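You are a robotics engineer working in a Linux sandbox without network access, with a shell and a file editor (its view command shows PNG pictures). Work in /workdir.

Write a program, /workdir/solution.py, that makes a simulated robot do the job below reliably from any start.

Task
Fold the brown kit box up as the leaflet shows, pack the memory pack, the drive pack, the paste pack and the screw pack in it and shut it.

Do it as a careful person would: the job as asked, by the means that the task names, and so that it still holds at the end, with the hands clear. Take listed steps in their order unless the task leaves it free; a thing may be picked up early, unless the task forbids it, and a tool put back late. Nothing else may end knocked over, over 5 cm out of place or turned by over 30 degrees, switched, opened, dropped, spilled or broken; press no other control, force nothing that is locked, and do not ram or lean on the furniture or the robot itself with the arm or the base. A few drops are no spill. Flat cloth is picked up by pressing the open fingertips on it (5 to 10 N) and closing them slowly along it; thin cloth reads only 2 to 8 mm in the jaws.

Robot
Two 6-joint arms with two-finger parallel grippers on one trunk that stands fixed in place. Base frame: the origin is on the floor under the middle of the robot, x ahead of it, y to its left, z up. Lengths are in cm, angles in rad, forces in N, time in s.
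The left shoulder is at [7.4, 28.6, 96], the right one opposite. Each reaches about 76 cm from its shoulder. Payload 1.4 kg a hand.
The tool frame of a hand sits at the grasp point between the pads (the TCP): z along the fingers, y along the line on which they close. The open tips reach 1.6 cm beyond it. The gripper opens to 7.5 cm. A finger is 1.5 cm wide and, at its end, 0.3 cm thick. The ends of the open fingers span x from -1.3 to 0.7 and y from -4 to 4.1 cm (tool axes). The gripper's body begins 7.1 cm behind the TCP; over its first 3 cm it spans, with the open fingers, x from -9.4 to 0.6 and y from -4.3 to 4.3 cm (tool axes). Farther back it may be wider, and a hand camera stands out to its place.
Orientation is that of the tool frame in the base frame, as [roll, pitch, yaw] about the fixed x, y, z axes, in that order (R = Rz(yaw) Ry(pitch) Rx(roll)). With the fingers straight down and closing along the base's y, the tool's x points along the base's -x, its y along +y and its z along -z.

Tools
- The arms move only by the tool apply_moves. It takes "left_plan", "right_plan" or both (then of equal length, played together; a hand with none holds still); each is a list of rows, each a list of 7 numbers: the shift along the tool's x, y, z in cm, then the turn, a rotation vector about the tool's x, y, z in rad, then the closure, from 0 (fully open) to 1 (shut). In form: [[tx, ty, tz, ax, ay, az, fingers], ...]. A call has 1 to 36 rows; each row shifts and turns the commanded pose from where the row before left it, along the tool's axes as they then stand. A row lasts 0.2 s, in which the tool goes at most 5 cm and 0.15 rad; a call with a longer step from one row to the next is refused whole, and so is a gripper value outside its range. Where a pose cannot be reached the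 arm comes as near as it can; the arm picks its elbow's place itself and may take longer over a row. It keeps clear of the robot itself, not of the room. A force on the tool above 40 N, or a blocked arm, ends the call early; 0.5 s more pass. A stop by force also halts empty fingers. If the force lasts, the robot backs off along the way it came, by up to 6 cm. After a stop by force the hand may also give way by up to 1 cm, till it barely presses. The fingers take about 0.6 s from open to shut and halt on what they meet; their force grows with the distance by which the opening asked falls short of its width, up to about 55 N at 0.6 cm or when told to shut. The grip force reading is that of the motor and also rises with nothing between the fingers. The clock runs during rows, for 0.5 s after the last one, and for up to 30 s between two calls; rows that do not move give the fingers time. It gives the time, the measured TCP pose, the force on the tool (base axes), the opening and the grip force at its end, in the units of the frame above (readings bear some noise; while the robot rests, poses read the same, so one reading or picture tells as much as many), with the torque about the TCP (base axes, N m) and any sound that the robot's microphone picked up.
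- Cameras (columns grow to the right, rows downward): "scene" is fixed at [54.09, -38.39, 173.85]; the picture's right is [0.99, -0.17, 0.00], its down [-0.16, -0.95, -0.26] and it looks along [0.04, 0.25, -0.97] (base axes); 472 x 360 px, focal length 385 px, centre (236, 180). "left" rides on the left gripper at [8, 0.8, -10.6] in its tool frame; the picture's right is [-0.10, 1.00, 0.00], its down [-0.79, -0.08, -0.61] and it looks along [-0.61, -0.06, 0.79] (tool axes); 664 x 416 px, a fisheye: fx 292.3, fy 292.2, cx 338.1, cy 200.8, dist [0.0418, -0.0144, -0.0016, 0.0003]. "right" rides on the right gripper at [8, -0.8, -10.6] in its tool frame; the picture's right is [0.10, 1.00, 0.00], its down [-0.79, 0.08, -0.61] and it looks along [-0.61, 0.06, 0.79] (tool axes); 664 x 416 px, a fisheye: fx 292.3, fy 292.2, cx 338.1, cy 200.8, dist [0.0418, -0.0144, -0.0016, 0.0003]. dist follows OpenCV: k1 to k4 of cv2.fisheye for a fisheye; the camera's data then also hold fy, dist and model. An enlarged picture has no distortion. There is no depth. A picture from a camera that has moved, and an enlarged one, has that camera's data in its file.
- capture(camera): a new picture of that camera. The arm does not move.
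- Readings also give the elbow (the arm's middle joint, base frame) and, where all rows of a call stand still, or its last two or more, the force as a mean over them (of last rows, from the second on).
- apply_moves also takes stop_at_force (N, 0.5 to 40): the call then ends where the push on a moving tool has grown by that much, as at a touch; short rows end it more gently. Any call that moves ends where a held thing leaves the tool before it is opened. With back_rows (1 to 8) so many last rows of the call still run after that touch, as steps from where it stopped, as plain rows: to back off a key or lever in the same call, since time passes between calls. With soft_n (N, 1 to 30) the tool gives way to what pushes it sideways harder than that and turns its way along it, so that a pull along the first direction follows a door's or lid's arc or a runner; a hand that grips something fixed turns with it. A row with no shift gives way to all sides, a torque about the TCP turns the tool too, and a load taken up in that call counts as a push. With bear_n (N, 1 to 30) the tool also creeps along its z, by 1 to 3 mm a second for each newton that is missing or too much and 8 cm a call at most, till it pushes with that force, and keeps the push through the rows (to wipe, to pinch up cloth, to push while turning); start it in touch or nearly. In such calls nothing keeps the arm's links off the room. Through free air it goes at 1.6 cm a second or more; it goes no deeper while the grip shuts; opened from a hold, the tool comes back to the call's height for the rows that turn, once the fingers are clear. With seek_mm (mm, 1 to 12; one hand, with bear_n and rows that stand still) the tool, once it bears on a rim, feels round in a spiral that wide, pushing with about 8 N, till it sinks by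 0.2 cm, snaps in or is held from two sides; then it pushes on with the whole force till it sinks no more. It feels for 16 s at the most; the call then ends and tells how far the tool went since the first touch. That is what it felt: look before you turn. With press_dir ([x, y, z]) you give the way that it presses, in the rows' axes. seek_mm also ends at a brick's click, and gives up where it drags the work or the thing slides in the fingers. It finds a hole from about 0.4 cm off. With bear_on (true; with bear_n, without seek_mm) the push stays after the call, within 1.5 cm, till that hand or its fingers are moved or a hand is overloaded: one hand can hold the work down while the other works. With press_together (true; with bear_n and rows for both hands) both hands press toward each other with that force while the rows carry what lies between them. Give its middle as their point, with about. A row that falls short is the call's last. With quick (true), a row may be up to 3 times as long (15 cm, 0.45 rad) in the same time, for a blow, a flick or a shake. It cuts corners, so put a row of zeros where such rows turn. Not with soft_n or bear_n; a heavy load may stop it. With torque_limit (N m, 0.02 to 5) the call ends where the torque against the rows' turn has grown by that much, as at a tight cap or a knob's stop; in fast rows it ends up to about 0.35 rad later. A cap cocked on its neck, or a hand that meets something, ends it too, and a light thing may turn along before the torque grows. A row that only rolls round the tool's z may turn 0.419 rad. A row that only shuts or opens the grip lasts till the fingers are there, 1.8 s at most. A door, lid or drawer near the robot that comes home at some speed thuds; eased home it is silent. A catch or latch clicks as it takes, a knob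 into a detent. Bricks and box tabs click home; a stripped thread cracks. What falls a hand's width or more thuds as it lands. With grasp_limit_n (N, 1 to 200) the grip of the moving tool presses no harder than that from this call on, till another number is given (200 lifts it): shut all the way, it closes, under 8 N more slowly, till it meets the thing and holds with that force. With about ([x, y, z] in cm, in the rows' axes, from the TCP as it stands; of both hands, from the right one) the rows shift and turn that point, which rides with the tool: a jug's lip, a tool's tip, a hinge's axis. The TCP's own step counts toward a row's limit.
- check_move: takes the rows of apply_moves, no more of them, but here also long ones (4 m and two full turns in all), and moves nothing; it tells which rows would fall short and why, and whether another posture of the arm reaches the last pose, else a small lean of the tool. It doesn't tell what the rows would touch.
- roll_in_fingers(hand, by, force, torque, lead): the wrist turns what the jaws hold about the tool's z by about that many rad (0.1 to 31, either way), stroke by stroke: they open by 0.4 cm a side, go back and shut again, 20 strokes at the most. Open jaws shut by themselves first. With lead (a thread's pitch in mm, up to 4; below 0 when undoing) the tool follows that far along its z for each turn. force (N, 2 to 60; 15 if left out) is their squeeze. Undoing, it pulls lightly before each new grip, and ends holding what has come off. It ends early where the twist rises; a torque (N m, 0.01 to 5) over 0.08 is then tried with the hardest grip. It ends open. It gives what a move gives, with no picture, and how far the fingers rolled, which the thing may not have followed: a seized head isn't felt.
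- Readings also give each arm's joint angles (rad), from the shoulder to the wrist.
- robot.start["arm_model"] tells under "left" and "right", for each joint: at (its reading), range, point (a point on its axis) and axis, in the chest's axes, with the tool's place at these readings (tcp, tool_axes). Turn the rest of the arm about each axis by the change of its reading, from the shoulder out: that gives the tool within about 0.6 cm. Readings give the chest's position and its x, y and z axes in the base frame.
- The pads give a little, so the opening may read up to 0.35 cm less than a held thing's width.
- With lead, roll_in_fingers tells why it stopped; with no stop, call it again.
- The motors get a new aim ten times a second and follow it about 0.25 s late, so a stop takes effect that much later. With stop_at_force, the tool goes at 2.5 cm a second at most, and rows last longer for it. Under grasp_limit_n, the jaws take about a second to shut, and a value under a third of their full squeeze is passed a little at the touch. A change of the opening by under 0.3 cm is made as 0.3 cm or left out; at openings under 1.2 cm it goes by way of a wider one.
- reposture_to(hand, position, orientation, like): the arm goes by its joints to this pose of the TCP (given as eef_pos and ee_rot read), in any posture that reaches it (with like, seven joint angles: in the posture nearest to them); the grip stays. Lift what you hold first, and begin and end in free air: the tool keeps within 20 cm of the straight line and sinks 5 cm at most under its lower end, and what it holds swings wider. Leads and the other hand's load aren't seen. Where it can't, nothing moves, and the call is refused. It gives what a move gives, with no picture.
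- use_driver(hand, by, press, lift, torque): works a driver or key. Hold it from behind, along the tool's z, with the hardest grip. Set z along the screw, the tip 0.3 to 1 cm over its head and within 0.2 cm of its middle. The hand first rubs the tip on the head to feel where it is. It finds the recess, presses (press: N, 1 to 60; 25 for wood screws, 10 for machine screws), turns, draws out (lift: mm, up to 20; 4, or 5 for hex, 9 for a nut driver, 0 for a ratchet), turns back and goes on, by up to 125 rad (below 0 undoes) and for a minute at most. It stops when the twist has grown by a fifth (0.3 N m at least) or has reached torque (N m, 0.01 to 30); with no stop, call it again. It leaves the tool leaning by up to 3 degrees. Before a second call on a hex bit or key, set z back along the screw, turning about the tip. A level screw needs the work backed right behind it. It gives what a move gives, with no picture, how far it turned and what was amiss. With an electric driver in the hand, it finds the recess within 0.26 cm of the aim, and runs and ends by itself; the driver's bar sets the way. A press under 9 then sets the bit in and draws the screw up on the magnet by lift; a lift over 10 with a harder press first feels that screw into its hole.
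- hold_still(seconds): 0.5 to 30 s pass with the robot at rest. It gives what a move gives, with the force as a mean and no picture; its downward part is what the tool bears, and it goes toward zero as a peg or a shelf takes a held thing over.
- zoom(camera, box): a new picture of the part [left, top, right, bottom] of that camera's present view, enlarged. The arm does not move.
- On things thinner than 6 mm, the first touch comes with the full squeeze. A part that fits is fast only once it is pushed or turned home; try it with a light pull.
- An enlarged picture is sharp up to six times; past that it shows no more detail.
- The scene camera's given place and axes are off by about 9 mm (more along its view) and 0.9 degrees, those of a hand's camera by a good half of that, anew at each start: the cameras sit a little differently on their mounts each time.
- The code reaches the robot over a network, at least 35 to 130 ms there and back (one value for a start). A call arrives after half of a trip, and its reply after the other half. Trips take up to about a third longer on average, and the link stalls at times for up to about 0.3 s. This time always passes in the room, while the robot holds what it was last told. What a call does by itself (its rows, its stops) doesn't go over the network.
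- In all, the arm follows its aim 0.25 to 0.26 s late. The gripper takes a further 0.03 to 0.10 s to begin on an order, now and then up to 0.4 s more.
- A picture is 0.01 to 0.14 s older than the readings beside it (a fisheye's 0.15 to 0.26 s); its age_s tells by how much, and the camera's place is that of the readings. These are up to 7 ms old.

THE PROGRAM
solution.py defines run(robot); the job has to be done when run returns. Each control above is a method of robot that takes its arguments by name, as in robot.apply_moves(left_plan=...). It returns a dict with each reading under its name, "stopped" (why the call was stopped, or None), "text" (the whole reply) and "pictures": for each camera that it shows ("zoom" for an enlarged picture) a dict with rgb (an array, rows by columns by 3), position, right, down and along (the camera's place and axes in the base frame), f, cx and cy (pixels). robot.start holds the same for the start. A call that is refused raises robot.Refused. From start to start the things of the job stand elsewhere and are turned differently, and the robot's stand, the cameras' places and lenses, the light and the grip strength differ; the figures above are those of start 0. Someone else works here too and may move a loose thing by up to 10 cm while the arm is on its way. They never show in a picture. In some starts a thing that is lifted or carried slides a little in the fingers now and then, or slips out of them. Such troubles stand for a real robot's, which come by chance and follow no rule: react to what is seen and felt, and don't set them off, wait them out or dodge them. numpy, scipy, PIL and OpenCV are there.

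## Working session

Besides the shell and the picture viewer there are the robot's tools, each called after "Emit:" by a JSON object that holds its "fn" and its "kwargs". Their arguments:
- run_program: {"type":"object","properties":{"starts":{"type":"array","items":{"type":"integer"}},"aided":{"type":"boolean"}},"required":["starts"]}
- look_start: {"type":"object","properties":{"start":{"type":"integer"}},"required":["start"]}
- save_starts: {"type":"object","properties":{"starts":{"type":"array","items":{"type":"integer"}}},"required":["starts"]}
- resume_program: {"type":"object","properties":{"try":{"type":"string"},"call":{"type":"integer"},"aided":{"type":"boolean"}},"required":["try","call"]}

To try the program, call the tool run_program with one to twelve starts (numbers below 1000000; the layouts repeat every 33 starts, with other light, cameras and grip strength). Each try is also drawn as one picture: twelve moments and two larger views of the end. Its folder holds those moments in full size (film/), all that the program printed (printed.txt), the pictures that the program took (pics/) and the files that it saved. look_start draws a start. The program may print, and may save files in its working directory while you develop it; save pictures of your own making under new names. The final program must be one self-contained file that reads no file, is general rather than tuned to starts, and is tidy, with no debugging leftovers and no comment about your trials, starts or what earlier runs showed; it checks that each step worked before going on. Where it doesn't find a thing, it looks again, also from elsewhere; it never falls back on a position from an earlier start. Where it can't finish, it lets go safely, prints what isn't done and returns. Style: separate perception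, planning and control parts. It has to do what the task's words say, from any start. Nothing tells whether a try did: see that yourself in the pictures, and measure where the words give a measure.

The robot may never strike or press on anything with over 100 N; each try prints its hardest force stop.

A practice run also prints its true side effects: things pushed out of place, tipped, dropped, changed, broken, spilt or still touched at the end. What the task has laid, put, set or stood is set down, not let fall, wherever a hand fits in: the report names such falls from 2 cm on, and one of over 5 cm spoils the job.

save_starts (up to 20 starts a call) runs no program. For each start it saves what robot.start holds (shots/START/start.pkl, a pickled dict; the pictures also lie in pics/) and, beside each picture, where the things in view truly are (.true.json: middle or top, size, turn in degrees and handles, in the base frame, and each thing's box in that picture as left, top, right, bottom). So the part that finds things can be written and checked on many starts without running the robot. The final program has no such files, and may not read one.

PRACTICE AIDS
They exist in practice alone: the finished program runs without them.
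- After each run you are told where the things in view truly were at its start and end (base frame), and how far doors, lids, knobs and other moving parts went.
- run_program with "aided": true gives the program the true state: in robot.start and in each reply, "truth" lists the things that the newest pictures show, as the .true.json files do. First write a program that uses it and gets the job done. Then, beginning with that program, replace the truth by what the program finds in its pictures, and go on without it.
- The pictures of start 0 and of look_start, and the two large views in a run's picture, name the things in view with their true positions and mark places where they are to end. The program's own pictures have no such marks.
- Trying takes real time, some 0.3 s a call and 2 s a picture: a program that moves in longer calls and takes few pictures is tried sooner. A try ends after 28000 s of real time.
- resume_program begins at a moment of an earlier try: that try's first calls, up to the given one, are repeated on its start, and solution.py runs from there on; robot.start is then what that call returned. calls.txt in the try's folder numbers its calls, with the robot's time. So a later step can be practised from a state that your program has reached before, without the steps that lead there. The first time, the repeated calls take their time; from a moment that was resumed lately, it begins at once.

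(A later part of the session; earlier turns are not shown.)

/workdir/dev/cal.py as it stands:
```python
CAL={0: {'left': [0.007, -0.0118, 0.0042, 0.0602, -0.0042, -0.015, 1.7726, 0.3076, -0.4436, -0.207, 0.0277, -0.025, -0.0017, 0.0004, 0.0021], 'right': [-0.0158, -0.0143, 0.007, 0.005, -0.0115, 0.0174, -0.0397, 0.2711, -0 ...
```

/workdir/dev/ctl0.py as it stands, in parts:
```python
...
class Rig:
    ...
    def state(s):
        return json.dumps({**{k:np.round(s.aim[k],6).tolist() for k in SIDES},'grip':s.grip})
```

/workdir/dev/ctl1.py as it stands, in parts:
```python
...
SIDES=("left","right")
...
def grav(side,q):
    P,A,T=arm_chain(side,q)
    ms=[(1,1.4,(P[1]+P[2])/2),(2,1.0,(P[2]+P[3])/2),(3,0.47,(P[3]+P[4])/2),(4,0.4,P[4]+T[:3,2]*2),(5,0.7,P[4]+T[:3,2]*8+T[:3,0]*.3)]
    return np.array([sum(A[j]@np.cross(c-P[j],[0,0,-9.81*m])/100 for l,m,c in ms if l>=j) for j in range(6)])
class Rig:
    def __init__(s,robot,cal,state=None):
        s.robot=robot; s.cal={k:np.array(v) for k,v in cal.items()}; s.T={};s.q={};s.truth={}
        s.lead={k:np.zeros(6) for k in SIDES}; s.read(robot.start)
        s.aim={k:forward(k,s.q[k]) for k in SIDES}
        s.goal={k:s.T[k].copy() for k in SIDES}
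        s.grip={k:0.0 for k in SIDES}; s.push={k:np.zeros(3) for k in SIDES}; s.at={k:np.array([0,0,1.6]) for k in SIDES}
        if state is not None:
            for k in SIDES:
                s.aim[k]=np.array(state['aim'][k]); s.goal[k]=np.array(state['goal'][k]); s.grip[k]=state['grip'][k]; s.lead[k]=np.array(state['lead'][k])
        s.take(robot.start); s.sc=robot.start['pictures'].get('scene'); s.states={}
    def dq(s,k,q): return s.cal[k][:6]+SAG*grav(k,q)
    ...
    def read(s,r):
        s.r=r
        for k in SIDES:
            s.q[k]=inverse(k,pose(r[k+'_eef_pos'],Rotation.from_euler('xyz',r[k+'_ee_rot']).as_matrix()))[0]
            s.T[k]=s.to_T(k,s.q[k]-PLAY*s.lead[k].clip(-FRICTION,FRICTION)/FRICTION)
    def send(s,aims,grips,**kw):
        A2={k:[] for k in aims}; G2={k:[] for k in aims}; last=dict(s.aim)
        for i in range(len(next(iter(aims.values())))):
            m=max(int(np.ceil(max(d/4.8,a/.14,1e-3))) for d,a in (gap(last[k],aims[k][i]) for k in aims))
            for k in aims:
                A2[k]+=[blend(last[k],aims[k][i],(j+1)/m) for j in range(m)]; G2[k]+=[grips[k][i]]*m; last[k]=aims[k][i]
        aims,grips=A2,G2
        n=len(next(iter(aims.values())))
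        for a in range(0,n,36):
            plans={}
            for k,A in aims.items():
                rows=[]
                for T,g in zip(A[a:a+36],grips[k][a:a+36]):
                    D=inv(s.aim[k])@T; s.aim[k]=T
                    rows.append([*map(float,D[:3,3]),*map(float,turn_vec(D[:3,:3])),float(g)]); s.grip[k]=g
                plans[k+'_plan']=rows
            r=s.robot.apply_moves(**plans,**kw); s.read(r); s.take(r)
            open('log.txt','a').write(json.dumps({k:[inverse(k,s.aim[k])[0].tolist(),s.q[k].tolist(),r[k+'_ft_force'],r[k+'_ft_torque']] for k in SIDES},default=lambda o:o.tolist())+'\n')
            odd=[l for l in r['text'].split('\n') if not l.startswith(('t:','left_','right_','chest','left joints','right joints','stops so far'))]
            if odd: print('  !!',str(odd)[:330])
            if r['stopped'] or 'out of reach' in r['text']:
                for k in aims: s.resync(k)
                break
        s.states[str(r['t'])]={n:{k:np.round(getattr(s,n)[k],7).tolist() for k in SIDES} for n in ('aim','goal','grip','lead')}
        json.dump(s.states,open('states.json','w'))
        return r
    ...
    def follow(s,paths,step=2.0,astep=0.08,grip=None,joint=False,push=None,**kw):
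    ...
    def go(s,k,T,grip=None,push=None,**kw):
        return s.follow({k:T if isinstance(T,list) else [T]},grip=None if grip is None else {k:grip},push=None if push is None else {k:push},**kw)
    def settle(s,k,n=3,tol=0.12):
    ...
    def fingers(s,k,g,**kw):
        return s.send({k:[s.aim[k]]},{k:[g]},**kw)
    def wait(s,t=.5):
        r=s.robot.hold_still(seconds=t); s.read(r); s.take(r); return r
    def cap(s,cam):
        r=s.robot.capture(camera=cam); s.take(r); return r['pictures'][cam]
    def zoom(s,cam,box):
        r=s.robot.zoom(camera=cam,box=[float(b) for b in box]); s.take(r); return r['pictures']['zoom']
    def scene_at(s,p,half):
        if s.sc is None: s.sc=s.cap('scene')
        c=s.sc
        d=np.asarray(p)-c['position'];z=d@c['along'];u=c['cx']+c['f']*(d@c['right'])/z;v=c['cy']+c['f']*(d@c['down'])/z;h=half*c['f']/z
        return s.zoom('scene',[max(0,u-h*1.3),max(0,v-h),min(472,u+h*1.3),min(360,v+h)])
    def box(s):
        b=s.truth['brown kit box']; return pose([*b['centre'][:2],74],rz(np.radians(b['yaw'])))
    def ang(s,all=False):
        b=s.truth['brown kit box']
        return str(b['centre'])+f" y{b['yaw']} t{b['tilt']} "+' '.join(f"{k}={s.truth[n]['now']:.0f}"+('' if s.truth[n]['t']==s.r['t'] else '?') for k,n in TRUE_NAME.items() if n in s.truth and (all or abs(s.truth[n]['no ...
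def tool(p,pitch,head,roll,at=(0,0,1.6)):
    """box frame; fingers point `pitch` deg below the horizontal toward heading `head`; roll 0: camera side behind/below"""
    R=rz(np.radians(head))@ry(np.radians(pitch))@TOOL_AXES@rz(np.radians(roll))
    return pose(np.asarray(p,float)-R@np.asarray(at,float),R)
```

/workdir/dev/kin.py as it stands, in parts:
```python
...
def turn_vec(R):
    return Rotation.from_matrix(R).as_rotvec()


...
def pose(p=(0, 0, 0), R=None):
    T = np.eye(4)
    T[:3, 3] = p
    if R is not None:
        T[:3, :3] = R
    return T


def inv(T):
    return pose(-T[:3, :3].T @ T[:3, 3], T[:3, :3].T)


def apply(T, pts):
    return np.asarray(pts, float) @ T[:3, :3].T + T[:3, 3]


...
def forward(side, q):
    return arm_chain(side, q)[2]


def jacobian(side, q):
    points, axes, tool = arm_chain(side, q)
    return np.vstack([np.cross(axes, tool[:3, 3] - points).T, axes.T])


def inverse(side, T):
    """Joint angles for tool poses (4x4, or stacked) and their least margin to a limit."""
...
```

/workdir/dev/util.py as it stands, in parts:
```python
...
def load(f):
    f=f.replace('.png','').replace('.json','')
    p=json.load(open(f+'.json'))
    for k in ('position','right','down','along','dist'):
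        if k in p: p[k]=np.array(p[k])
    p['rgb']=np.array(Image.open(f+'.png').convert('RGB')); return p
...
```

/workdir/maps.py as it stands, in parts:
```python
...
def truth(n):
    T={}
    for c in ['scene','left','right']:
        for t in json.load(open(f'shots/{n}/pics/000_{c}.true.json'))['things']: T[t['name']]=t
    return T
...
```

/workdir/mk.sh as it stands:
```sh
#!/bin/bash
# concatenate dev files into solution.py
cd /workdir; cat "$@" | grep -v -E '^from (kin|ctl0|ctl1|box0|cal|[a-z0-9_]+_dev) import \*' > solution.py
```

```bash
cd /workdir; cat > dev/e5.py <<'E'
def run(robot):
    g=Rig(robot,CAL[9]); B=g.box(); k='left'
    def rep(tag):
        w=g.r[k+'_grip_width']; M=inv(g.box())@g.T[k]
        print(tag,'in',apply(M,(0,-w/2,1.6))[::2],'out',apply(M,(0,w/2,1.6))[::2],'Fz',round(g.r[k+'_ft_force'][2]),'w',w,g.r[k+'_finger_force'],'A',g.truth['left side']['now'])
    def Lh(B,z,lean,w,u,v): return B@tool([u,v,z],90+lean,0,-90,(0,-w/2,1.6))
    first=True
    for v,l0,S in ((0,-3.5,3),(0,-3.5,6),(0,-5,4)):
        print('---',l0,S); B=g.box()
        g.go(k,Lh(B,3,l0,7,-7.6,v),grip=1-7/7.5,joint=first,push=[0,0,0],grasp_limit_n=S); first=False
        g.go(k,Lh(B,1.0,l0,7,-7.6,v)); g.settle(k)
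        g.go(k,Lh(B,.28,l0,7,-7.6,v),step=.3); g.at[k]=np.array([0,0,1.6]); g.go(k,[Lh(B,.28,l0,7,-7.6,v)]*3,push=[0,0,-10]); rep('press')
        g.fingers(k,1-5.0/7.5,grasp_limit_n=S); rep('close'); g.fingers(k,1-3.5/7.5,grasp_limit_n=S); rep('close')
        w=g.r['left_grip_width']
        for a in (-1,2,6,12,20):
            g.go(k,Lh(B,.28,a,w,-7.6-(7-w)/2,v),step=.5); rep(f'lean {a}')
            if g.r['left_grip_width']<w-.7: break
        g.zoom('left',[230,90,460,230])
        g.fingers(k,1-7/7.5); g.wait(2); rep('open')
E
./mk.sh dev/kin.py dev/box0.py dev/cal.py dev/ctl1.py dev/e5.py
```

```text
(no output)
```

Emit:
{"fn": "run_program", "kwargs": {"starts": [9], "aided": true}}

```text
start 9: the program ran to its end; ended at 76 s after 47 calls; force stops 0; side effects: kit box is still touched; picture: runs/015_start9/film.png
truly, at the start (base frame, cm): brown kit box middle [45.8, 12.2, 74.1], turned -29.0 degrees; memory pack middle [63.8, -6.5, 75.2], turned -46.0 degrees; brown kit box inside top [45.9, 12.3, 74.3], turned -29.0 degrees; drive pack middle [68.8, -1.6, 75.2], turned -46.0 degrees; paste pack middle [58.7, -11.3, 75.3], turned -46.0 degrees; screw pack middle [53.8, -15.9, 75.3], turned -46.0 degrees; brown kit box left front ear middle [31.5, 10.2, 74.1], turned to -0.0 degrees (shut 90.0, open 0.0); brown kit box left side middle [35.8, 17.8, 74.1], turned to 0.0 degrees (shut 90.0, open 0.0); brown kit box front wall middle [41.7, 4.7, 74.1], turned to -0.0 degrees (shut 90.0, open 0.0); brown kit box wall top middle [40.3, 2.3, 74.1], turned to -0.0 degrees (shut 90.0, open 0.0); brown kit box inner wall middle [39.0, -0.1, 74.1], turned to -0.0 degrees (shut 90.0, open 0.0); brown kit box left back ear middle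 [39.9, 25.2, 74.1], turned to 0.0 degrees (shut 90.0, open 0.0); brown kit box back wall middle [50.0, 19.7, 74.1], turned to -0.0 degrees (shut 90.0, open 0.0); brown kit box right front ear middle [51.7, -1.1, 74.1], turned to -0.0 degrees (shut 90.0, open 0.0); brown kit box left lid wing middle [45.0, 32.0, 74.1], turned to 0.0 degrees (shut 90.0, open 0.0); brown kit box right side middle [55.9, 6.5, 74.1], turned to 0.0 degrees (shut 90.0, open 0.0)
truly, at the end (base frame, cm): brown kit box middle [45.6, 12.3, 74.1], turned -29.0 degrees; memory pack middle [63.8, -6.5, 75.2], turned -46.0 degrees; brown kit box inside top [45.7, 12.5, 74.3], turned -29.0 degrees; drive pack middle [68.8, -1.6, 75.2], turned -46.0 degrees; paste pack middle [58.7, -11.3, 75.3], turned -46.0 degrees; screw pack middle [53.8, -15.9, 75.3], turned -46.0 degrees; brown kit box left side middle [35.5, 18.0, 74.5], turned to 7.3 degrees (shut 90.0, open 0.0); brown kit box left back ear middle [39.7, 25.4, 74.5], turned to 0.0 degrees (shut 90.0, open 0.0); brown kit box left front ear middle [31.2, 10.4, 74.5], turned to -0.0 degrees (shut 90.0, open 0.0); brown kit box back wall middle [49.8, 19.8, 74.2], turned to 0.0 degrees (shut 90.0, open 0.0); brown kit box front wall middle [41.4, 4.8, 74.2], turned to 0.0 degrees (shut 90.0, open 0.0); brown kit box wall top middle [40.0, 2.5, 74.2], turned to -0.0 degrees (shut 90.0, open 0.0); brown kit box left lid wing middle [44.8, 32.2, 74.2], turned to 0.0 degrees (shut 90.0, open 0.0); brown kit box inner wall middle [38.7, 0.1, 74.2], turned to 0.0 degrees (shut 90.0, open 0.0); brown kit box lid middle [53.7, 26.8, 74.2], turned to -0.0 degrees (shut 90.0, open 0.0); brown kit box right side middle [55.6, 6.6, 74.2], turned to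 0.0 degrees (shut 90.0, open 0.0)
truly, parts that move: brown kit box left front ear turns from 90 (shut) to 0 (open) degrees: -0 at the start, -0 to -0 on the way, -0 at the end; brown kit box left side turns from 90 (shut) to 0 (open) degrees: 0 at the start, 0 to 24.5 on the way, 7.3 at the end; brown kit box front wall turns from 90 (shut) to 0 (open) degrees: -0 at the start, -0 to -0 on the way, 0 at the end; brown kit box wall top turns from 90 (shut) to 0 (open) degrees: -0 at the start, -0 to -0 on the way, -0 at the end; brown kit box inner wall turns from 90 (shut) to 0 (open) degrees: -0 at the start, -0 to -0 on the way, 0 at the end; brown kit box left back ear turns from 90 (shut) to 0 (open) degrees: 0 at the start, 0 to 0 on the way, 0 at the end; brown kit box back wall turns from 90 (shut) to 0 (open) degrees: -0 at the start, -0 to -0 on the way, 0 at the end; brown kit box right front ear turns from 90 (shut) to 0 (open) degrees: -0 at the start, -0 to -0 on the way, -0 at the end
--- -3.5 3
press in [-7.82  0.2 ] out [-14.69  -0.16] Fz 13 w 6.88 0.0 A 0.0
close in [-8.37  0.12] out [-14.68  -0.16] Fz 14 w 6.32 2.1 A 0.0
close in [-8.38  0.12] out [-14.69  -0.16] Fz 15 w 6.32 2.0 A 0.0
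lean -1 in [-8.51  0.14] out [-13.91   0.08] Fz 12 w 5.4 8.7 A 0.0
open in [-8.67  0.14] out [-15.61   0.25] Fz 13 w 6.94 0.1 A 0.2
--- -3.5 6
press in [-7.91  0.18] out [-14.86  -0.18] Fz 14 w 6.96 0.0 A 0.2
close in [-8.39  0.1 ] out [-13.84  -0.17] Fz 14 w 5.46 9.9 A 0.2
close in [-8.4   0.11] out [-13.84  -0.16] Fz 14 w 5.44 8.4 A 0.2
lean -1 in [-8.4   0.13] out [-13.84   0.11] Fz 12 w 5.44 8.6 A 3.3
lean 2 in [-8.36  0.12] out [-13.77   0.4 ] Fz 11 w 5.42 8.2 A 7.1
lean 6 in [-8.34  0.11] out [-13.72   0.72] Fz 12 w 5.42 7.4 A 11.2
lean 12 in [-8.33  0.13] out [-13.56   1.29] Fz 11 w 5.36 5.0 A 18.6
lean 20 in [-8.73  0.13] out [-12.38   1.45] Fz 9 w 3.88 0.2 A 6.8
open in [-8.67  0.13] out [-15.     2.83] Fz 13 w 6.88 0.1 A 6.8
--- -5 4
press in [-7.88  0.38] out [-14.8   -0.17] Fz 16 w 6.94 0.0 A 6.8
close in [-9.28  0.13] out [-14.49  -0.15] Fz 16 w 5.22 2.3 A 6.5
close in [-9.2   0.11] out [-14.07  -0.15] Fz 17 w 4.88 3.2 A 6.4
lean -1 in [-9.19  0.12] out [-13.77   0.16] Fz 12 w 4.58 4.0 A 7.2
lean 2 in [-9.17  0.1 ] out [-13.74   0.37] Fz 13 w 4.58 4.1 A 10.1
lean 6 in [-9.17  0.12] out [-13.69   0.72] Fz 12 w 4.56 3.2 A 14.3
lean 12 in [-9.11  0.13] out [-13.54   1.18] Fz 12 w 4.56 2.7 A 20.1
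lean 20 in [-9.08  0.13] out [-13.33   1.78] Fz 8 w 4.56 2.0 A 24.5
open in [-9.16  0.14] out [-15.51   2.98] Fz 13 w 6.96 0.1 A 7.3
```

```bash
cd /workdir; tail -4 runs/015_start9/calls.txt | cut -c1-150; python3 - <<'E'
s=open('dev/ctl1.py').read()
s=s.replace("s.lead[k]=np.array(state['lead'][k])","s.lead[k]=np.array(state['lead'][k]); s.push[k]=np.array(state.get('push',s.push)[k]); s.at[k]=np.array(state.get('at',s.at)[k])")
s=s.replace("('aim','goal','grip','lead')","('aim','goal','grip','lead','push','at')")
s=s.replace("        if state is not None:\n","        if isinstance(state,str):\n            S=json.load(open('/workdir/runs/'+state+'/states.json')); state=S[max((t for t in S if float(t)<=robot.start['t']+.01),key=float)]\n        if state is not None:\n")
open('dev/ctl1.py','w').write(s)
E
cat > dev/e5.py <<'E'
def run(robot):
    g=Rig(robot,CAL[9],'015_start9'); g.cap('scene'); B=g.box(); R=B[:3,:3]
    def rep(tag,k='left'): print(tag,'tip',apply(inv(g.box())@g.T[k],(0,g.r[k+'_grip_width']/2,1.6))[::2],'F',(B[:3,:3].T@g.r[k+'_ft_force']).round(0)[::2],g.ang()[1:11],g.ang()[26:])
    Rh=lambda z:B@tool([2,-1,z],62,90,0)
    w=7.0
    def Lh(u,z,p): return B@tool([u,0,z],p,0,-90,(0,w/2,1.6))
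    g.go('left',pose([0,0,4])@g.goal['left'])
    g.follow({'left':[Lh(-15,4,65)],'right':[Rh(8)]},joint=True,grip={'right':1})
    g.go('right',Rh(1.5)); g.settle('right'); g.go('right',[Rh(.28)],step=.5); g.go('right',[Rh(.28)]*3,push=[0,0,-7]); rep('press','right')
    p=65
    g.go('left',Lh(-15,1.0,p)); g.settle('left'); g.go('left',[Lh(-15,0.25,p)],step=.3); g.settle('left'); rep('down')
    g.go('left',[Lh(-12.5,0.25,p)],step=.3); rep('under')
    def P(a,r=4.0,p=55): 
        a=np.radians(a); return Lh(-9.15-r*np.cos(a)-.15*np.sin(a),.14+r*np.sin(a)-.15*np.cos(a),p)
    g.go('left',P(20),step=.5); rep('20')
    for a in (40,60,90,90,120,140):
        g.go('left',[P(b) for b in range(10,a+1,10) if b>=g.truth['left side']['now']-10],step=.7); rep(f'fold {a}')
        if a==90: g.wait(10); rep('held')
        g.go('left',[P(b) for b in range(a,0,-10)],step=.7); rep(' release'); g.wait(5); rep(' wait')
    g.scene_at(B[:3,3],18)
E
./mk.sh dev/kin.py dev/box0.py dev/cal.py dev/ctl1.py dev/e5.py
```

```text
44 72.3 s apply_moves
45 72.4 s zoom
46 73.4 s apply_moves
47 76.0 s hold_still
```

Emit:
{"fn": "resume_program", "kwargs": {"try": "015_start9", "call": 47, "aided": true}}

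```text
start 9: the program ran to its end; ended at 179 s after 36 calls; force stops 0; side effects: kit box is still touched; kit box left side is still touched; picture: runs/016_start9/film.png
truly, at the start (base frame, cm): brown kit box middle [45.8, 12.2, 74.1], turned -29.0 degrees; memory pack middle [63.8, -6.5, 75.2], turned -46.0 degrees; brown kit box inside top [45.9, 12.3, 74.3], turned -29.0 degrees; drive pack middle [68.8, -1.6, 75.2], turned -46.0 degrees; paste pack middle [58.7, -11.3, 75.3], turned -46.0 degrees; screw pack middle [53.8, -15.9, 75.3], turned -46.0 degrees; brown kit box left front ear middle [31.5, 10.2, 74.1], turned to -0.0 degrees (shut 90.0, open 0.0); brown kit box left side middle [35.8, 17.8, 74.1], turned to 0.0 degrees (shut 90.0, open 0.0); brown kit box front wall middle [41.7, 4.7, 74.1], turned to -0.0 degrees (shut 90.0, open 0.0); brown kit box wall top middle [40.3, 2.3, 74.1], turned to -0.0 degrees (shut 90.0, open 0.0); brown kit box inner wall middle [39.0, -0.1, 74.1], turned to -0.0 degrees (shut 90.0, open 0.0); brown kit box left back ear middle [39.9, 25.2, 74.1], turned to 0.0 degrees (shut 90.0, open 0.0); brown kit box back wall middle [50.0, 19.7, 74.1], turned to -0.0 degrees (shut 90.0, open 0.0); brown kit box right front ear middle [51.7, -1.1, 74.1], turned to -0.0 degrees (shut 90.0, open 0.0); brown kit box left lid wing middle [45.0, 32.0, 74.1], turned to 0.0 degrees (shut 90.0, open 0.0); brown kit box right side middle [55.9, 6.5, 74.1], turned to 0.0 degrees (shut 90.0, open 0.0)
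truly, at the end (base frame, cm): brown kit box middle [45.7, 12.3, 74.1], turned -29.0 degrees; memory pack middle [63.8, -6.5, 75.2], turned -46.0 degrees; brown kit box inside top [45.7, 12.4, 74.3], turned -29.0 degrees; drive pack middle [68.8, -1.6, 75.2], turned -46.0 degrees; paste pack middle [58.7, -11.3, 75.3], turned -46.0 degrees; screw pack middle [53.8, -15.9, 75.3], turned -46.0 degrees; brown kit box left side middle [35.6, 18.0, 74.2], turned to 0.0 degrees (shut 90.0, open 0.0); brown kit box front wall middle [41.5, 4.8, 74.2], turned to 0.0 degrees (shut 90.0, open 0.0); brown kit box left front ear middle [31.3, 10.3, 74.2], turned to 0.0 degrees (shut 90.0, open 0.0); brown kit box left back ear middle [39.8, 25.4, 74.2], turned to 0.0 degrees (shut 90.0, open 0.0); brown kit box wall top middle [40.1, 2.4, 74.2], turned to -0.0 degrees (shut 90.0, open 0.0); brown kit box right side middle [55.7, 6.6, 74.2], turned to 0.0 degrees (shut 90.0, open 0.0); brown kit box back wall middle [49.9, 19.8, 74.1], turned to 0.0 degrees (shut 90.0, open 0.0); brown kit box right front ear middle [51.4, -1.0, 74.2], turned to 0.0 degrees (shut 90.0, open 0.0); brown kit box inner wall middle [38.8, 0.1, 74.2], turned to -0.0 degrees (shut 90.0, open 0.0); brown kit box right back ear middle [59.9, 14.1, 74.2], turned to 0.0 degrees (shut 90.0, open 0.0)
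truly, parts that move: brown kit box left front ear turns from 90 (shut) to 0 (open) degrees: -0 at the start, -0 to -0 on the way, 0 at the end; brown kit box left side turns from 90 (shut) to 0 (open) degrees: 0 at the start, 0 to 24.5 on the way, 0 at the end; brown kit box front wall turns from 90 (shut) to 0 (open) degrees: -0 at the start, -0 to -0 on the way, 0 at the end; brown kit box wall top turns from 90 (shut) to 0 (open) degrees: -0 at the start, -0 to -0 on the way, -0 at the end; brown kit box inner wall turns from 90 (shut) to 0 (open) degrees: -0 at the start, -0 to -0 on the way, -0 at the end; brown kit box left back ear turns from 90 (shut) to 0 (open) degrees: 0 at the start, 0 to 0 on the way, 0 at the end; brown kit box back wall turns from 90 (shut) to 0 (open) degrees: -0 at the start, -0 to -0 on the way, 0 at the end; brown kit box right front ear turns from 90 (shut) to 0 (open) degrees: -0 at the start, -0 to -0 on the way, 0 at the end
press tip [1.92 0.13] F [-1.  9.] 45.6, 12.3 t0 sideL=7
down tip [-15.06   0.2 ] F [0. 1.] 45.6, 12.3 t0 sideL=7
under tip [-14.97   0.06] F [-11.  13.] 45.6, 12.3 t0 sideL=7
20 tip [-13.14   1.35] F [ 3. -2.] 45.6, 12.3 t0 sideL=8
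fold 40 tip [-12.2    2.75] F [ 1. -4.] 45.6, 12.3 t0 sideL=6
 release tip [-13.42   0.56] F [0. 3.] 45.6, 12.3 t0 sideL=1
 wait tip [-13.42   0.56] F [1. 3.] 45.6, 12.3 t0 sideL=1
fold 60 tip [-11.18   3.7 ] F [ 0. -4.] 45.6, 12.3 t0 sideL=6
 release tip [-13.41   0.49] F [-1.  4.] 45.6, 12.3 t0 
 wait tip [-13.42   0.49] F [1. 4.] 45.6, 12.3 t0 
fold 90 tip [-9.44  3.9 ] F [-4.  0.] 45.6, 12.3 t0 sideL=6
held tip [-9.4   3.86] F [-2.  1.] 45.6, 12.3 t0 sideL=6
 release tip [-13.4    0.48] F [-1.  6.] 45.6, 12.3 t0 
 wait tip [-13.39   0.49] F [0. 3.] 45.6, 12.3 t0 
fold 90 tip [-9.43  3.92] F [-3.  0.] 45.6, 12.3 t0 sideL=5
held tip [-9.36  3.94] F [-1.  1.] 45.6, 12.3 t0 sideL=5
 release tip [-13.41   0.49] F [0. 4.] 45.6, 12.3 t0 
 wait tip [-13.42   0.5 ] F [-0.  4.] 45.6, 12.3 t0 
fold 120 tip [-7.13  3.51] F [-3.  3.] 45.6, 12.3 t0 sideL=5
 release tip [-13.43   0.5 ] F [-1.  0.] 45.7, 12.3 t0 
 wait tip [-13.44   0.49] F [-0.  2.] 45.7, 12.3 t0 
fold 140 tip [-6.41  2.61] F [-2.  2.] 45.7, 12.3 t0 sideL=5
 release tip [-13.49   0.48] F [1. 3.] 45.7, 12.3 t0 
 wait tip [-13.49   0.48] F [1. 3.] 45.7, 12.3 t0
```

```bash
cd /workdir; cat > dev/e5.py <<'E'
def run(robot):
    g=Rig(robot,{k:[0]*15 for k in SIDES}); rng=np.random.default_rng(1)
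    P=[np.array(p) for p in ([.1,.5,1.7,.9,1.57,0],[0,.25,2.3,0,1.3,1.0],[.0,1.0,1.0,.9,1.9,-.8],[.1,.6,1.7,.3,1.1,.5])]
    for p in P:
        q={k:inverse(k,g.aim[k])[0] for k in SIDES}
        g.send({k:[forward(k,q[k]+(p-q[k])*(i+1)/12) for i in range(12)] for k in SIDES},{k:[0]*12 for k in SIDES})
        cur={k:p.copy() for k in SIDES}
        for i in range(32):
            A={}
            for k in SIDES:
                d=rng.normal(0,[.012,.03,.008,.02][i%4],6)-.15*(cur[k]-p); m=[1,2,1,4][i%4]
                A[k]=[forward(k,cur[k]+d*(j+1)/m) for j in range(m)]; cur[k]=cur[k]+d
            g.send(A,{k:[0]*m for k in SIDES})
            if i%16==15:
                r=g.wait(2); open('log.txt','a').write(json.dumps({k:[inverse(k,g.aim[k])[0].tolist(),g.q[k].tolist(),r[k+'_ft_force'],r[k+'_ft_torque']] for k in SIDES},default=lambda o:o.tolist())+'\n')
E
./mk.sh dev/kin.py dev/box0.py dev/cal.py dev/ctl1.py dev/e5.py; python3 - <<'E'
import sys; sys.path.insert(0,'dev')
from kin import *
for p in ([.1,.5,1.7,.9,1.57,0],[0,.25,2.3,0,1.3,1.0],[.0,1.0,1.0,.9,1.9,-.8],[.1,.6,1.7,.3,1.1,.5]): print(forward('left',np.array(p))[:3,3].round(1))
E
```

```text
[40.4 26.5 85.4]
[43.7 22.  84.6]
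[57.3 38.4 83.3]
[51.7 15.9 85.7]
```

Emit:
{"fn": "run_program", "kwargs": {"starts": [9,20]}}

```text
start 9: the program ran to its end; ended at 163 s after 140 calls; force stops 0; side effects: none; picture: runs/017_start9/film.png
truly, at the start (base frame, cm): brown kit box middle [45.8, 12.2, 74.1], turned -29.0 degrees; memory pack middle [63.8, -6.5, 75.2], turned -46.0 degrees; brown kit box inside top [45.9, 12.3, 74.3], turned -29.0 degrees; drive pack middle [68.8, -1.6, 75.2], turned -46.0 degrees; paste pack middle [58.7, -11.3, 75.3], turned -46.0 degrees; screw pack middle [53.8, -15.9, 75.3], turned -46.0 degrees; brown kit box left front ear middle [31.5, 10.2, 74.1], turned to -0.0 degrees (shut 90.0, open 0.0); brown kit box left side middle [35.8, 17.8, 74.1], turned to 0.0 degrees (shut 90.0, open 0.0); brown kit box front wall middle [41.7, 4.7, 74.1], turned to -0.0 degrees (shut 90.0, open 0.0); brown kit box wall top middle [40.3, 2.3, 74.1], turned to -0.0 degrees (shut 90.0, open 0.0); brown kit box inner wall middle [39.0, -0.1, 74.1], turned to -0.0 degrees (shut 90.0, open 0.0); brown kit box left back ear middle [39.9, 25.2, 74.1], turned to 0.0 degrees (shut 90.0, open 0.0); brown kit box back wall middle [50.0, 19.7, 74.1], turned to -0.0 degrees (shut 90.0, open 0.0); brown kit box right front ear middle [51.7, -1.1, 74.1], turned to -0.0 degrees (shut 90.0, open 0.0); brown kit box left lid wing middle [45.0, 32.0, 74.1], turned to 0.0 degrees (shut 90.0, open 0.0); brown kit box right side middle [55.9, 6.5, 74.1], turned to 0.0 degrees (shut 90.0, open 0.0)
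truly, at the end (base frame, cm): brown kit box middle [45.8, 12.2, 74.1], turned -29.0 degrees; memory pack middle [63.8, -6.5, 75.2], turned -46.0 degrees; brown kit box inside top [45.9, 12.3, 74.3], turned -29.0 degrees; drive pack middle [68.8, -1.6, 75.2], turned -46.0 degrees; paste pack middle [58.7, -11.3, 75.3], turned -46.0 degrees; screw pack middle [53.8, -15.9, 75.3], turned -46.0 degrees; brown kit box back wall middle [50.0, 19.7, 74.1], turned to -0.0 degrees (shut 90.0, open 0.0); brown kit box right back ear middle [60.1, 14.0, 74.1], turned to 0.0 degrees (shut 90.0, open 0.0); brown kit box lid middle [54.0, 26.7, 74.1], turned to -0.0 degrees (shut 90.0, open 0.0); brown kit box right side middle [55.9, 6.5, 74.1], turned to 0.0 degrees (shut 90.0, open 0.0); goods tray middle [61.2, -8.9, 74.6], turned -46.0 degrees; brown kit box right lid wing middle [63.2, 21.8, 74.1], turned to 0.0 degrees (shut 90.0, open 0.0); brown kit box right front ear middle [51.7, -1.1, 74.1], turned to -0.0 degrees (shut 90.0, open 0.0); brown kit box left back ear middle [39.9, 25.2, 74.1], turned to 0.0 degrees (shut 90.0, open 0.0); brown kit box front wall middle [41.7, 4.7, 74.1], turned to -0.0 degrees (shut 90.0, open 0.0); brown kit box left side middle [35.8, 17.8, 74.1], turned to 0.0 degrees (shut 90.0, open 0.0)
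truly, parts that move: brown kit box left front ear turns from 90 (shut) to 0 (open) degrees: -0 at the start, -0 to -0 on the way, -0 at the end; brown kit box left side turns from 90 (shut) to 0 (open) degrees: 0 at the start, 0 to 0 on the way, 0 at the end; brown kit box front wall turns from 90 (shut) to 0 (open) degrees: -0 at the start, -0 to -0 on the way, -0 at the end; brown kit box wall top turns from 90 (shut) to 0 (open) degrees: -0 at the start, -0 to -0 on the way, -0 at the end; brown kit box inner wall turns from 90 (shut) to 0 (open) degrees: -0 at the start, -0 to -0 on the way, -0 at the end; brown kit box left back ear turns from 90 (shut) to 0 (open) degrees: 0 at the start, 0 to 0 on the way, 0 at the end; brown kit box back wall turns from 90 (shut) to 0 (open) degrees: -0 at the start, -0 to -0 on the way, -0 at the end; brown kit box right front ear turns from 90 (shut) to 0 (open) degrees: -0 at the start, -0 to -0 on the way, -0 at the end

start 20: the program ran to its end; ended at 172 s after 140 calls; force stops 0; side effects: none; picture: runs/017_start20/film.png
truly, at the start (base frame, cm): brown kit box middle [39.0, 14.3, 74.1], turned -50.0 degrees; memory pack middle [58.3, -4.3, 75.2], turned -43.0 degrees; brown kit box inside top [39.2, 14.4, 74.3], turned -50.0 degrees; drive pack middle [63.1, 0.8, 75.2], turned -43.0 degrees; paste pack middle [53.5, -9.4, 75.3], turned -43.0 degrees; screw pack middle [48.9, -14.3, 75.3], turned -43.0 degrees; brown kit box left side middle [31.5, 23.1, 74.1], turned to 0.0 degrees (shut 90.0, open 0.0); brown kit box front wall middle [32.5, 8.8, 74.1], turned to -0.0 degrees (shut 90.0, open 0.0); brown kit box back wall middle [45.6, 19.9, 74.1], turned to -0.0 degrees (shut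 90.0, open 0.0); brown kit box left front ear middle [24.9, 17.5, 74.1], turned to -0.0 degrees (shut 90.0, open 0.0); brown kit box left back ear middle [38.0, 28.6, 74.1], turned to 0.0 degrees (shut 90.0, open 0.0); brown kit box wall top middle [30.4, 7.0, 74.1], turned to -0.0 degrees (shut 90.0, open 0.0); brown kit box inner wall middle [28.4, 5.2, 74.1], turned to -0.0 degrees (shut 90.0, open 0.0); brown kit box right side middle [46.5, 5.5, 74.1], turned to 0.0 degrees (shut 90.0, open 0.0); brown kit box lid middle [51.7, 25.1, 74.1], turned to -0.0 degrees (shut 90.0, open 0.0); brown kit box right front ear middle [39.9, -0.1, 74.1], turned to -0.0 degrees (shut 90.0, open 0.0)
truly, at the end (base frame, cm): brown kit box middle [39.0, 14.3, 74.1], turned -50.0 degrees; memory pack middle [58.3, -4.3, 75.2], turned -43.0 degrees; brown kit box inside top [39.2, 14.4, 74.3], turned -50.0 degrees; drive pack middle [63.1, 0.8, 75.2], turned -43.0 degrees; paste pack middle [53.5, -9.4, 75.3], turned -43.0 degrees; screw pack middle [48.9, -14.3, 75.3], turned -43.0 degrees; brown kit box right back ear middle [53.0, 11.1, 74.1], turned to 0.0 degrees (shut 90.0, open 0.0); brown kit box right lid wing middle [58.7, 17.3, 74.1], turned to 0.0 degrees (shut 90.0, open 0.0); brown kit box back wall middle [45.6, 19.9, 74.1], turned to -0.0 degrees (shut 90.0, open 0.0); brown kit box lid middle [51.7, 25.1, 74.1], turned to -0.0 degrees (shut 90.0, open 0.0); goods tray middle [55.9, -6.9, 74.6], turned -43.0 degrees; brown kit box right side middle [46.5, 5.5, 74.1], turned to 0.0 degrees (shut 90.0, open 0.0); brown kit box lid flap middle [57.5, 30.1, 74.1], turned to 0.0 degrees (shut 90.0, open 0.0); brown kit box left lid wing middle [45.1, 33.3, 74.1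], turned to 0.0 degrees (shut 90.0, open 0.0); brown kit box left back ear middle [38.0, 28.6, 74.1], turned to 0.0 degrees (shut 90.0, open 0.0); brown kit box right front ear middle [39.9, -0.1, 74.1], turned to -0.0 degrees (shut 90.0, open 0.0)
truly, parts that move: brown kit box left side turns from 90 (shut) to 0 (open) degrees: 0 at the start, 0 to 0 on the way, 0 at the end; brown kit box front wall turns from 90 (shut) to 0 (open) degrees: -0 at the start, -0 to -0 on the way, -0 at the end; brown kit box back wall turns from 90 (shut) to 0 (open) degrees: -0 at the start, -0 to -0 on the way, -0 at the end; brown kit box left front ear turns from 90 (shut) to 0 (open) degrees: -0 at the start, -0 to -0 on the way, -0 at the end; brown kit box left back ear turns from 90 (shut) to 0 (open) degrees: 0 at the start, 0 to 0 on the way, 0 at the end; brown kit box wall top turns from 90 (shut) to 0 (open) degrees: -0 at the start, -0 to -0 on the way, -0 at the end; brown kit box inner wall turns from 90 (shut) to 0 (open) degrees: -0 at the start, -0 to -0 on the way, -0 at the end; brown kit box right side turns from 90 (shut) to 0 (open) degrees: 0 at the start, 0 to 0 on the way, 0 at the end
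```

```bash
cd /workdir; cat > dev/fr.py <<'E'
import sys; sys.path.insert(0,'dev')
from kin import *
from ctl1 import grav
import json,cv2
np.set_printoptions(precision=4,suppress=True,linewidth=150)
def load(f,k):
    L=[json.loads(l)[k] for l in open(f)]
    return np.array([l[0] for l in L]),np.array([l[1] for l in L])
if __name__=='__main__':
  img=np.full((4*230,6*250,3),255,np.uint8)
  for r,(f,k) in enumerate([(f'runs/017_start{s}/log.txt',k) for s in (9,20) for k in ('left','right')]):
    C,Q=load(f,k); E=C-Q; dq=np.diff(Q,axis=0,prepend=Q[:1])
    for j in range(6):
        x0,y0=j*250+125,r*230+115
        cv2.line(img,(x0-120,y0),(x0+120,y0),(200,200,200));cv2.line(img,(x0,y0-110),(x0,y0+110),(200,200,200))
        for y in (-.02,-.01,.01,.02): cv2.line(img,(x0-120,int(y0-y*3500)),(x0+120,int(y0-y*3500)),(235,235,235))
        for i in range(len(C)):
            col=[(255,0,0),(0,160,0),(0,0,255),(0,0,0)][min(3,i//35)]
            cv2.circle(img,(int(x0+np.clip(dq[i,j]*3000,-120,120)),int(y0-np.clip(E[i,j]*3500,-112,112))),2,col,-1)
    print(k,'creep in 2 s',np.abs(dq[np.abs(np.diff(C,axis=0,prepend=0*C[:1])).max(1)<1e-9]).max(0))
  cv2.imwrite('tmp/s.png',img)
E
python3 dev/fr.py
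```

```text
left creep in 2 s [0.0006 0.0032 0.0049 0.0044 0.0027 0.0018]
right creep in 2 s [0.0004 0.0009 0.0019 0.0018 0.0005 0.0004]
left creep in 2 s [0.0008 0.0014 0.0051 0.0023 0.0012 0.002 ]
right creep in 2 s [0.001  0.0009 0.0054 0.002  0.0011 0.0019]
```

View /workdir/tmp/s.png

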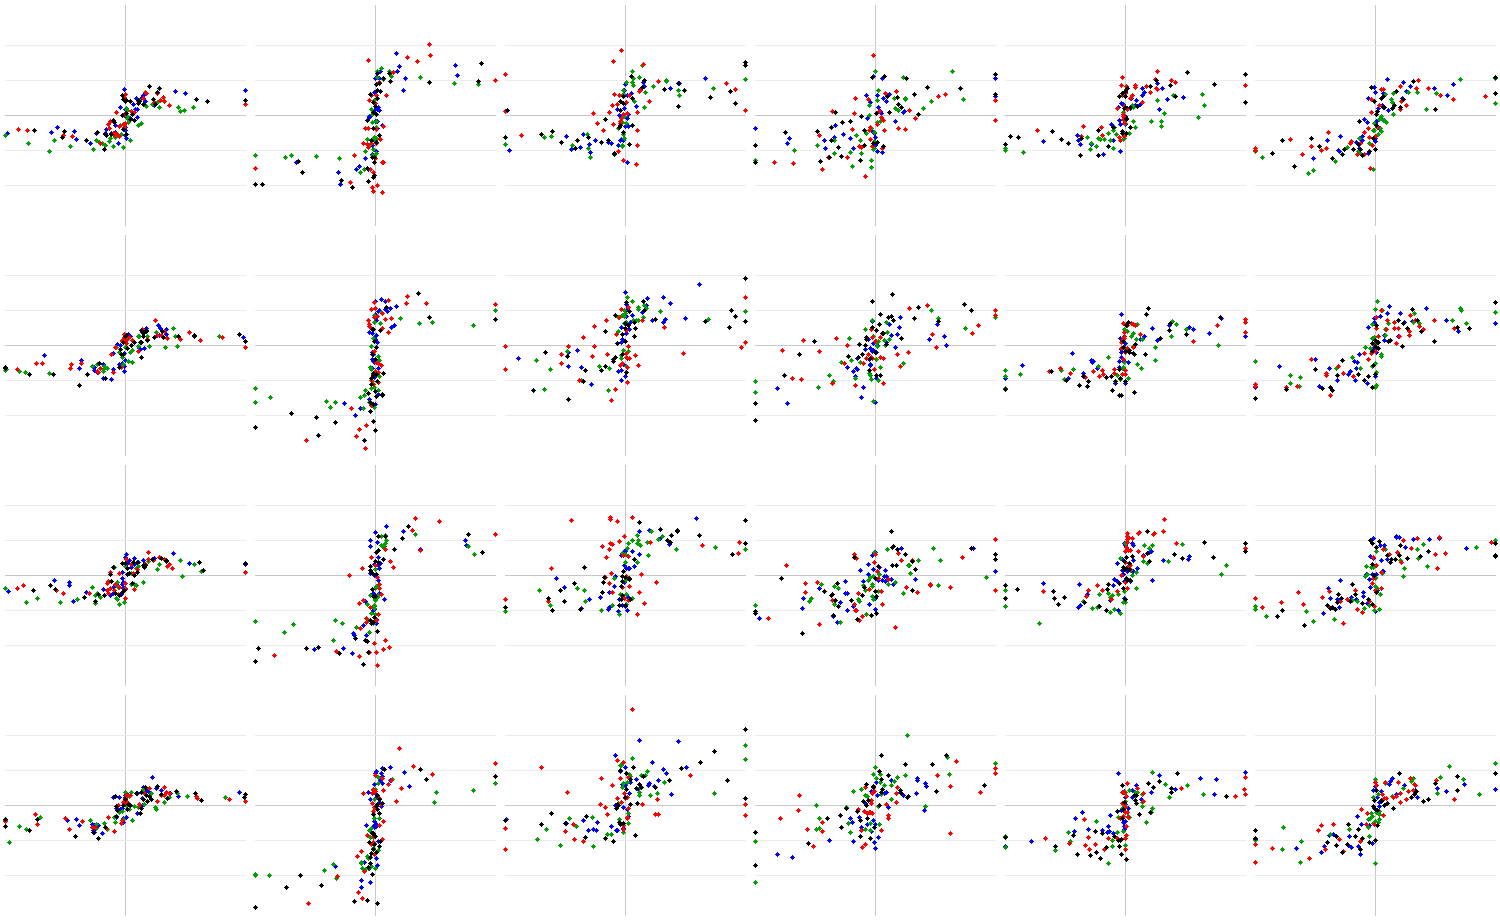

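```bash
cd /workdir; cat > dev/fr2.py <<'E'
import sys; sys.path.insert(0,'dev')
from fr import *
from scipy.optimize import least_squares
for f,k in [(f'runs/017_start{s}/log.txt',k) for s in (9,20) for k in ('left','right')]:
    C,Q=load(f,k); G=np.array([grav(k,q) for q in Q]); res=[];ps=[]
    for j in range(6):
        def pred(p):
            d,b,s=p; lo=C[1:,j]-b-d; hi=C[1:,j]-b+d
            x=Q[:-1,j]+s*(C[1:,j]-C[:-1,j])
            return np.clip(x,lo,hi)-Q[1:,j]
        r=least_squares(pred,[.008,0,0.1],x_scale=[.01,.01,1]); res.append(r.fun); ps.append(r.x)
    res=np.array(res).T; ps=np.array(ps)
    print(k,'d',ps[:,0],'b',ps[:,1],'s',ps[:,2].round(2),'\n  sd',res.std(0))
    tip=np.array([jacobian(k,q)[:3]@e for q,e in zip(Q[1:],res)]); print('  tip sd',tip.std(0), 'corr23,34,24',np.corrcoef(res.T)[[1,2,1],[2,3,3]].round(2))
print(np.c_[C[70:86,1:4],(C-Q)[70:86,1:4]])
E
python3 dev/fr2.py
```

```text
left d [0.0055 0.0145 0.0079 0.0073 0.0069 0.0081] b [-0.0012 -0.0021  0.0008 -0.0015 -0.0006 -0.0021] s [0.36 0.04 0.05 0.13 0.13 0.08] 
  sd [0.0015 0.0023 0.0034 0.0038 0.0026 0.0025]
  tip sd [0.0911 0.0628 0.1086] corr23,34,24 [-0.32 -0.52  0.18]
right d [0.0048 0.0153 0.0079 0.0072 0.0067 0.0079] b [-0.0022 -0.0055  0.0013 -0.0008 -0.0022 -0.0014] s [0.38 0.05 0.04 0.09 0.13 0.17] 
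  sd [0.0014 0.0024 0.0036 0.004  0.0025 0.0026]
  tip sd [0.0941 0.0599 0.117 ] corr23,34,24 [-0.25 -0.61  0.27]
left d [0.0044 0.0149 0.0086 0.0056 0.0074 0.0077] b [-0.0009 -0.0048  0.0022 -0.0024  0.0005 -0.0006] s [0.42 0.04 0.06 0.15 0.1  0.12] 
  sd [0.0015 0.0027 0.0035 0.0039 0.0026 0.0024]
  tip sd [0.0949 0.062  0.121 ] corr23,34,24 [-0.34 -0.5   0.13]
right d [0.0044 0.0153 0.0074 0.007  0.007  0.0077] b [-0.0016 -0.0076  0.0015 -0.0003 -0.0031 -0.0029] s [ 0.46  0.08 -0.03  0.08 -0.04  0.05] 
  sd [0.0015 0.0024 0.0044 0.0041 0.0026 0.0025]
  tip sd [0.0915 0.0588 0.1202] corr23,34,24 [-0.35 -0.71  0.33]
[[ 1.      1.      0.9     0.0118 -0.0126  0.0104]
 [ 0.9787  0.9956  0.8735 -0.009   0.0107 -0.0121]
 [ 1.0119  0.9933  0.9249  0.0162 -0.0027  0.0123]
 [ 1.0091  0.9887  0.9204  0.0046 -0.0006  0.0007]
 [ 1.0069  0.9807  0.9235  0.0032 -0.0028  0.0001]
 [ 1.0014  0.9958  0.9167 -0.0017  0.0015 -0.0014]
 [ 0.953   1.0035  0.8856 -0.028   0.0078 -0.0119]
 [ 0.9479  1.003   0.8704 -0.0204 -0.0028 -0.0016]
 [ 0.9479  1.0776  0.8741 -0.0147 -0.0029  0.0051]
 [ 0.9401  1.0539  0.8657 -0.019  -0.0098 -0.0025]
 [ 0.9447  1.0394  0.9234 -0.0141 -0.0103  0.009 ]
 [ 0.9545  1.0339  0.9026 -0.0057  0.0035 -0.0072]
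 [ 0.9296  1.0273  0.9202 -0.0266 -0.0039  0.0034]
 [ 0.9544  1.0249  0.9118 -0.0047 -0.006  -0.0024]
 [ 0.963   1.0082  0.8847  0.0038 -0.0056 -0.007 ]
 [ 0.9691  1.0133  0.891   0.0076  0.0008  0.0003]]
```

```bash
cd /workdir; python3 - <<'E'
import sys; sys.path.insert(0,'dev')
from kin import *
import pickle
np.set_printoptions(precision=4,suppress=True,linewidth=150)
D=[];P=[]
for n in range(33):
    r=pickle.load(open(f'shots/{n}/start.pkl','rb'))
    for k in('left','right'):
        T=pose(r[k+'_eef_pos'],Rotation.from_euler('xyz',r[k+'_ee_rot']).as_matrix())
        key=[x for x in r if x.startswith(k) and 'joint' in x][0]
        q=np.array(r[key])[[0,1,3,4,5,6]]; D.append(q-inverse(k,T)[0]); F=forward(k,q); P.append(np.r_[F[:3,3]-T[:3,3],turn_vec(F[:3,:3]@T[:3,:3].T)])
print(key,list(r)); print(np.mean(D,0),np.std(D,0)); print(np.mean(P,0),np.std(P,0))
E
```

```text
right_joint angles ['stopped', 'text', 't', 'left_eef_pos', 'left_ee_rot', 'left_ft_force', 'left_ft_torque', 'left_grip_width', 'left_finger_force', 'left_joint angles', 'left_elbow', 'right_eef_pos', 'right_ee_rot', 'right_ft_force', 'right_ft_torque', 'right_grip_width', 'right_finger_force', 'right_joint angles', 'right_elbow', 'chest position', 'chest axes', 'pictures', 'arm_model']
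[-0.0001 -0.      0.0001 -0.0001  0.0002  0.0002] [0.0007 0.001  0.0013 0.001  0.0009 0.001 ]
[ 0.0028  0.006  -0.0024 -0.     -0.      0.0002] [0.0254 0.0251 0.0251 0.0009 0.0012 0.001 ]
```

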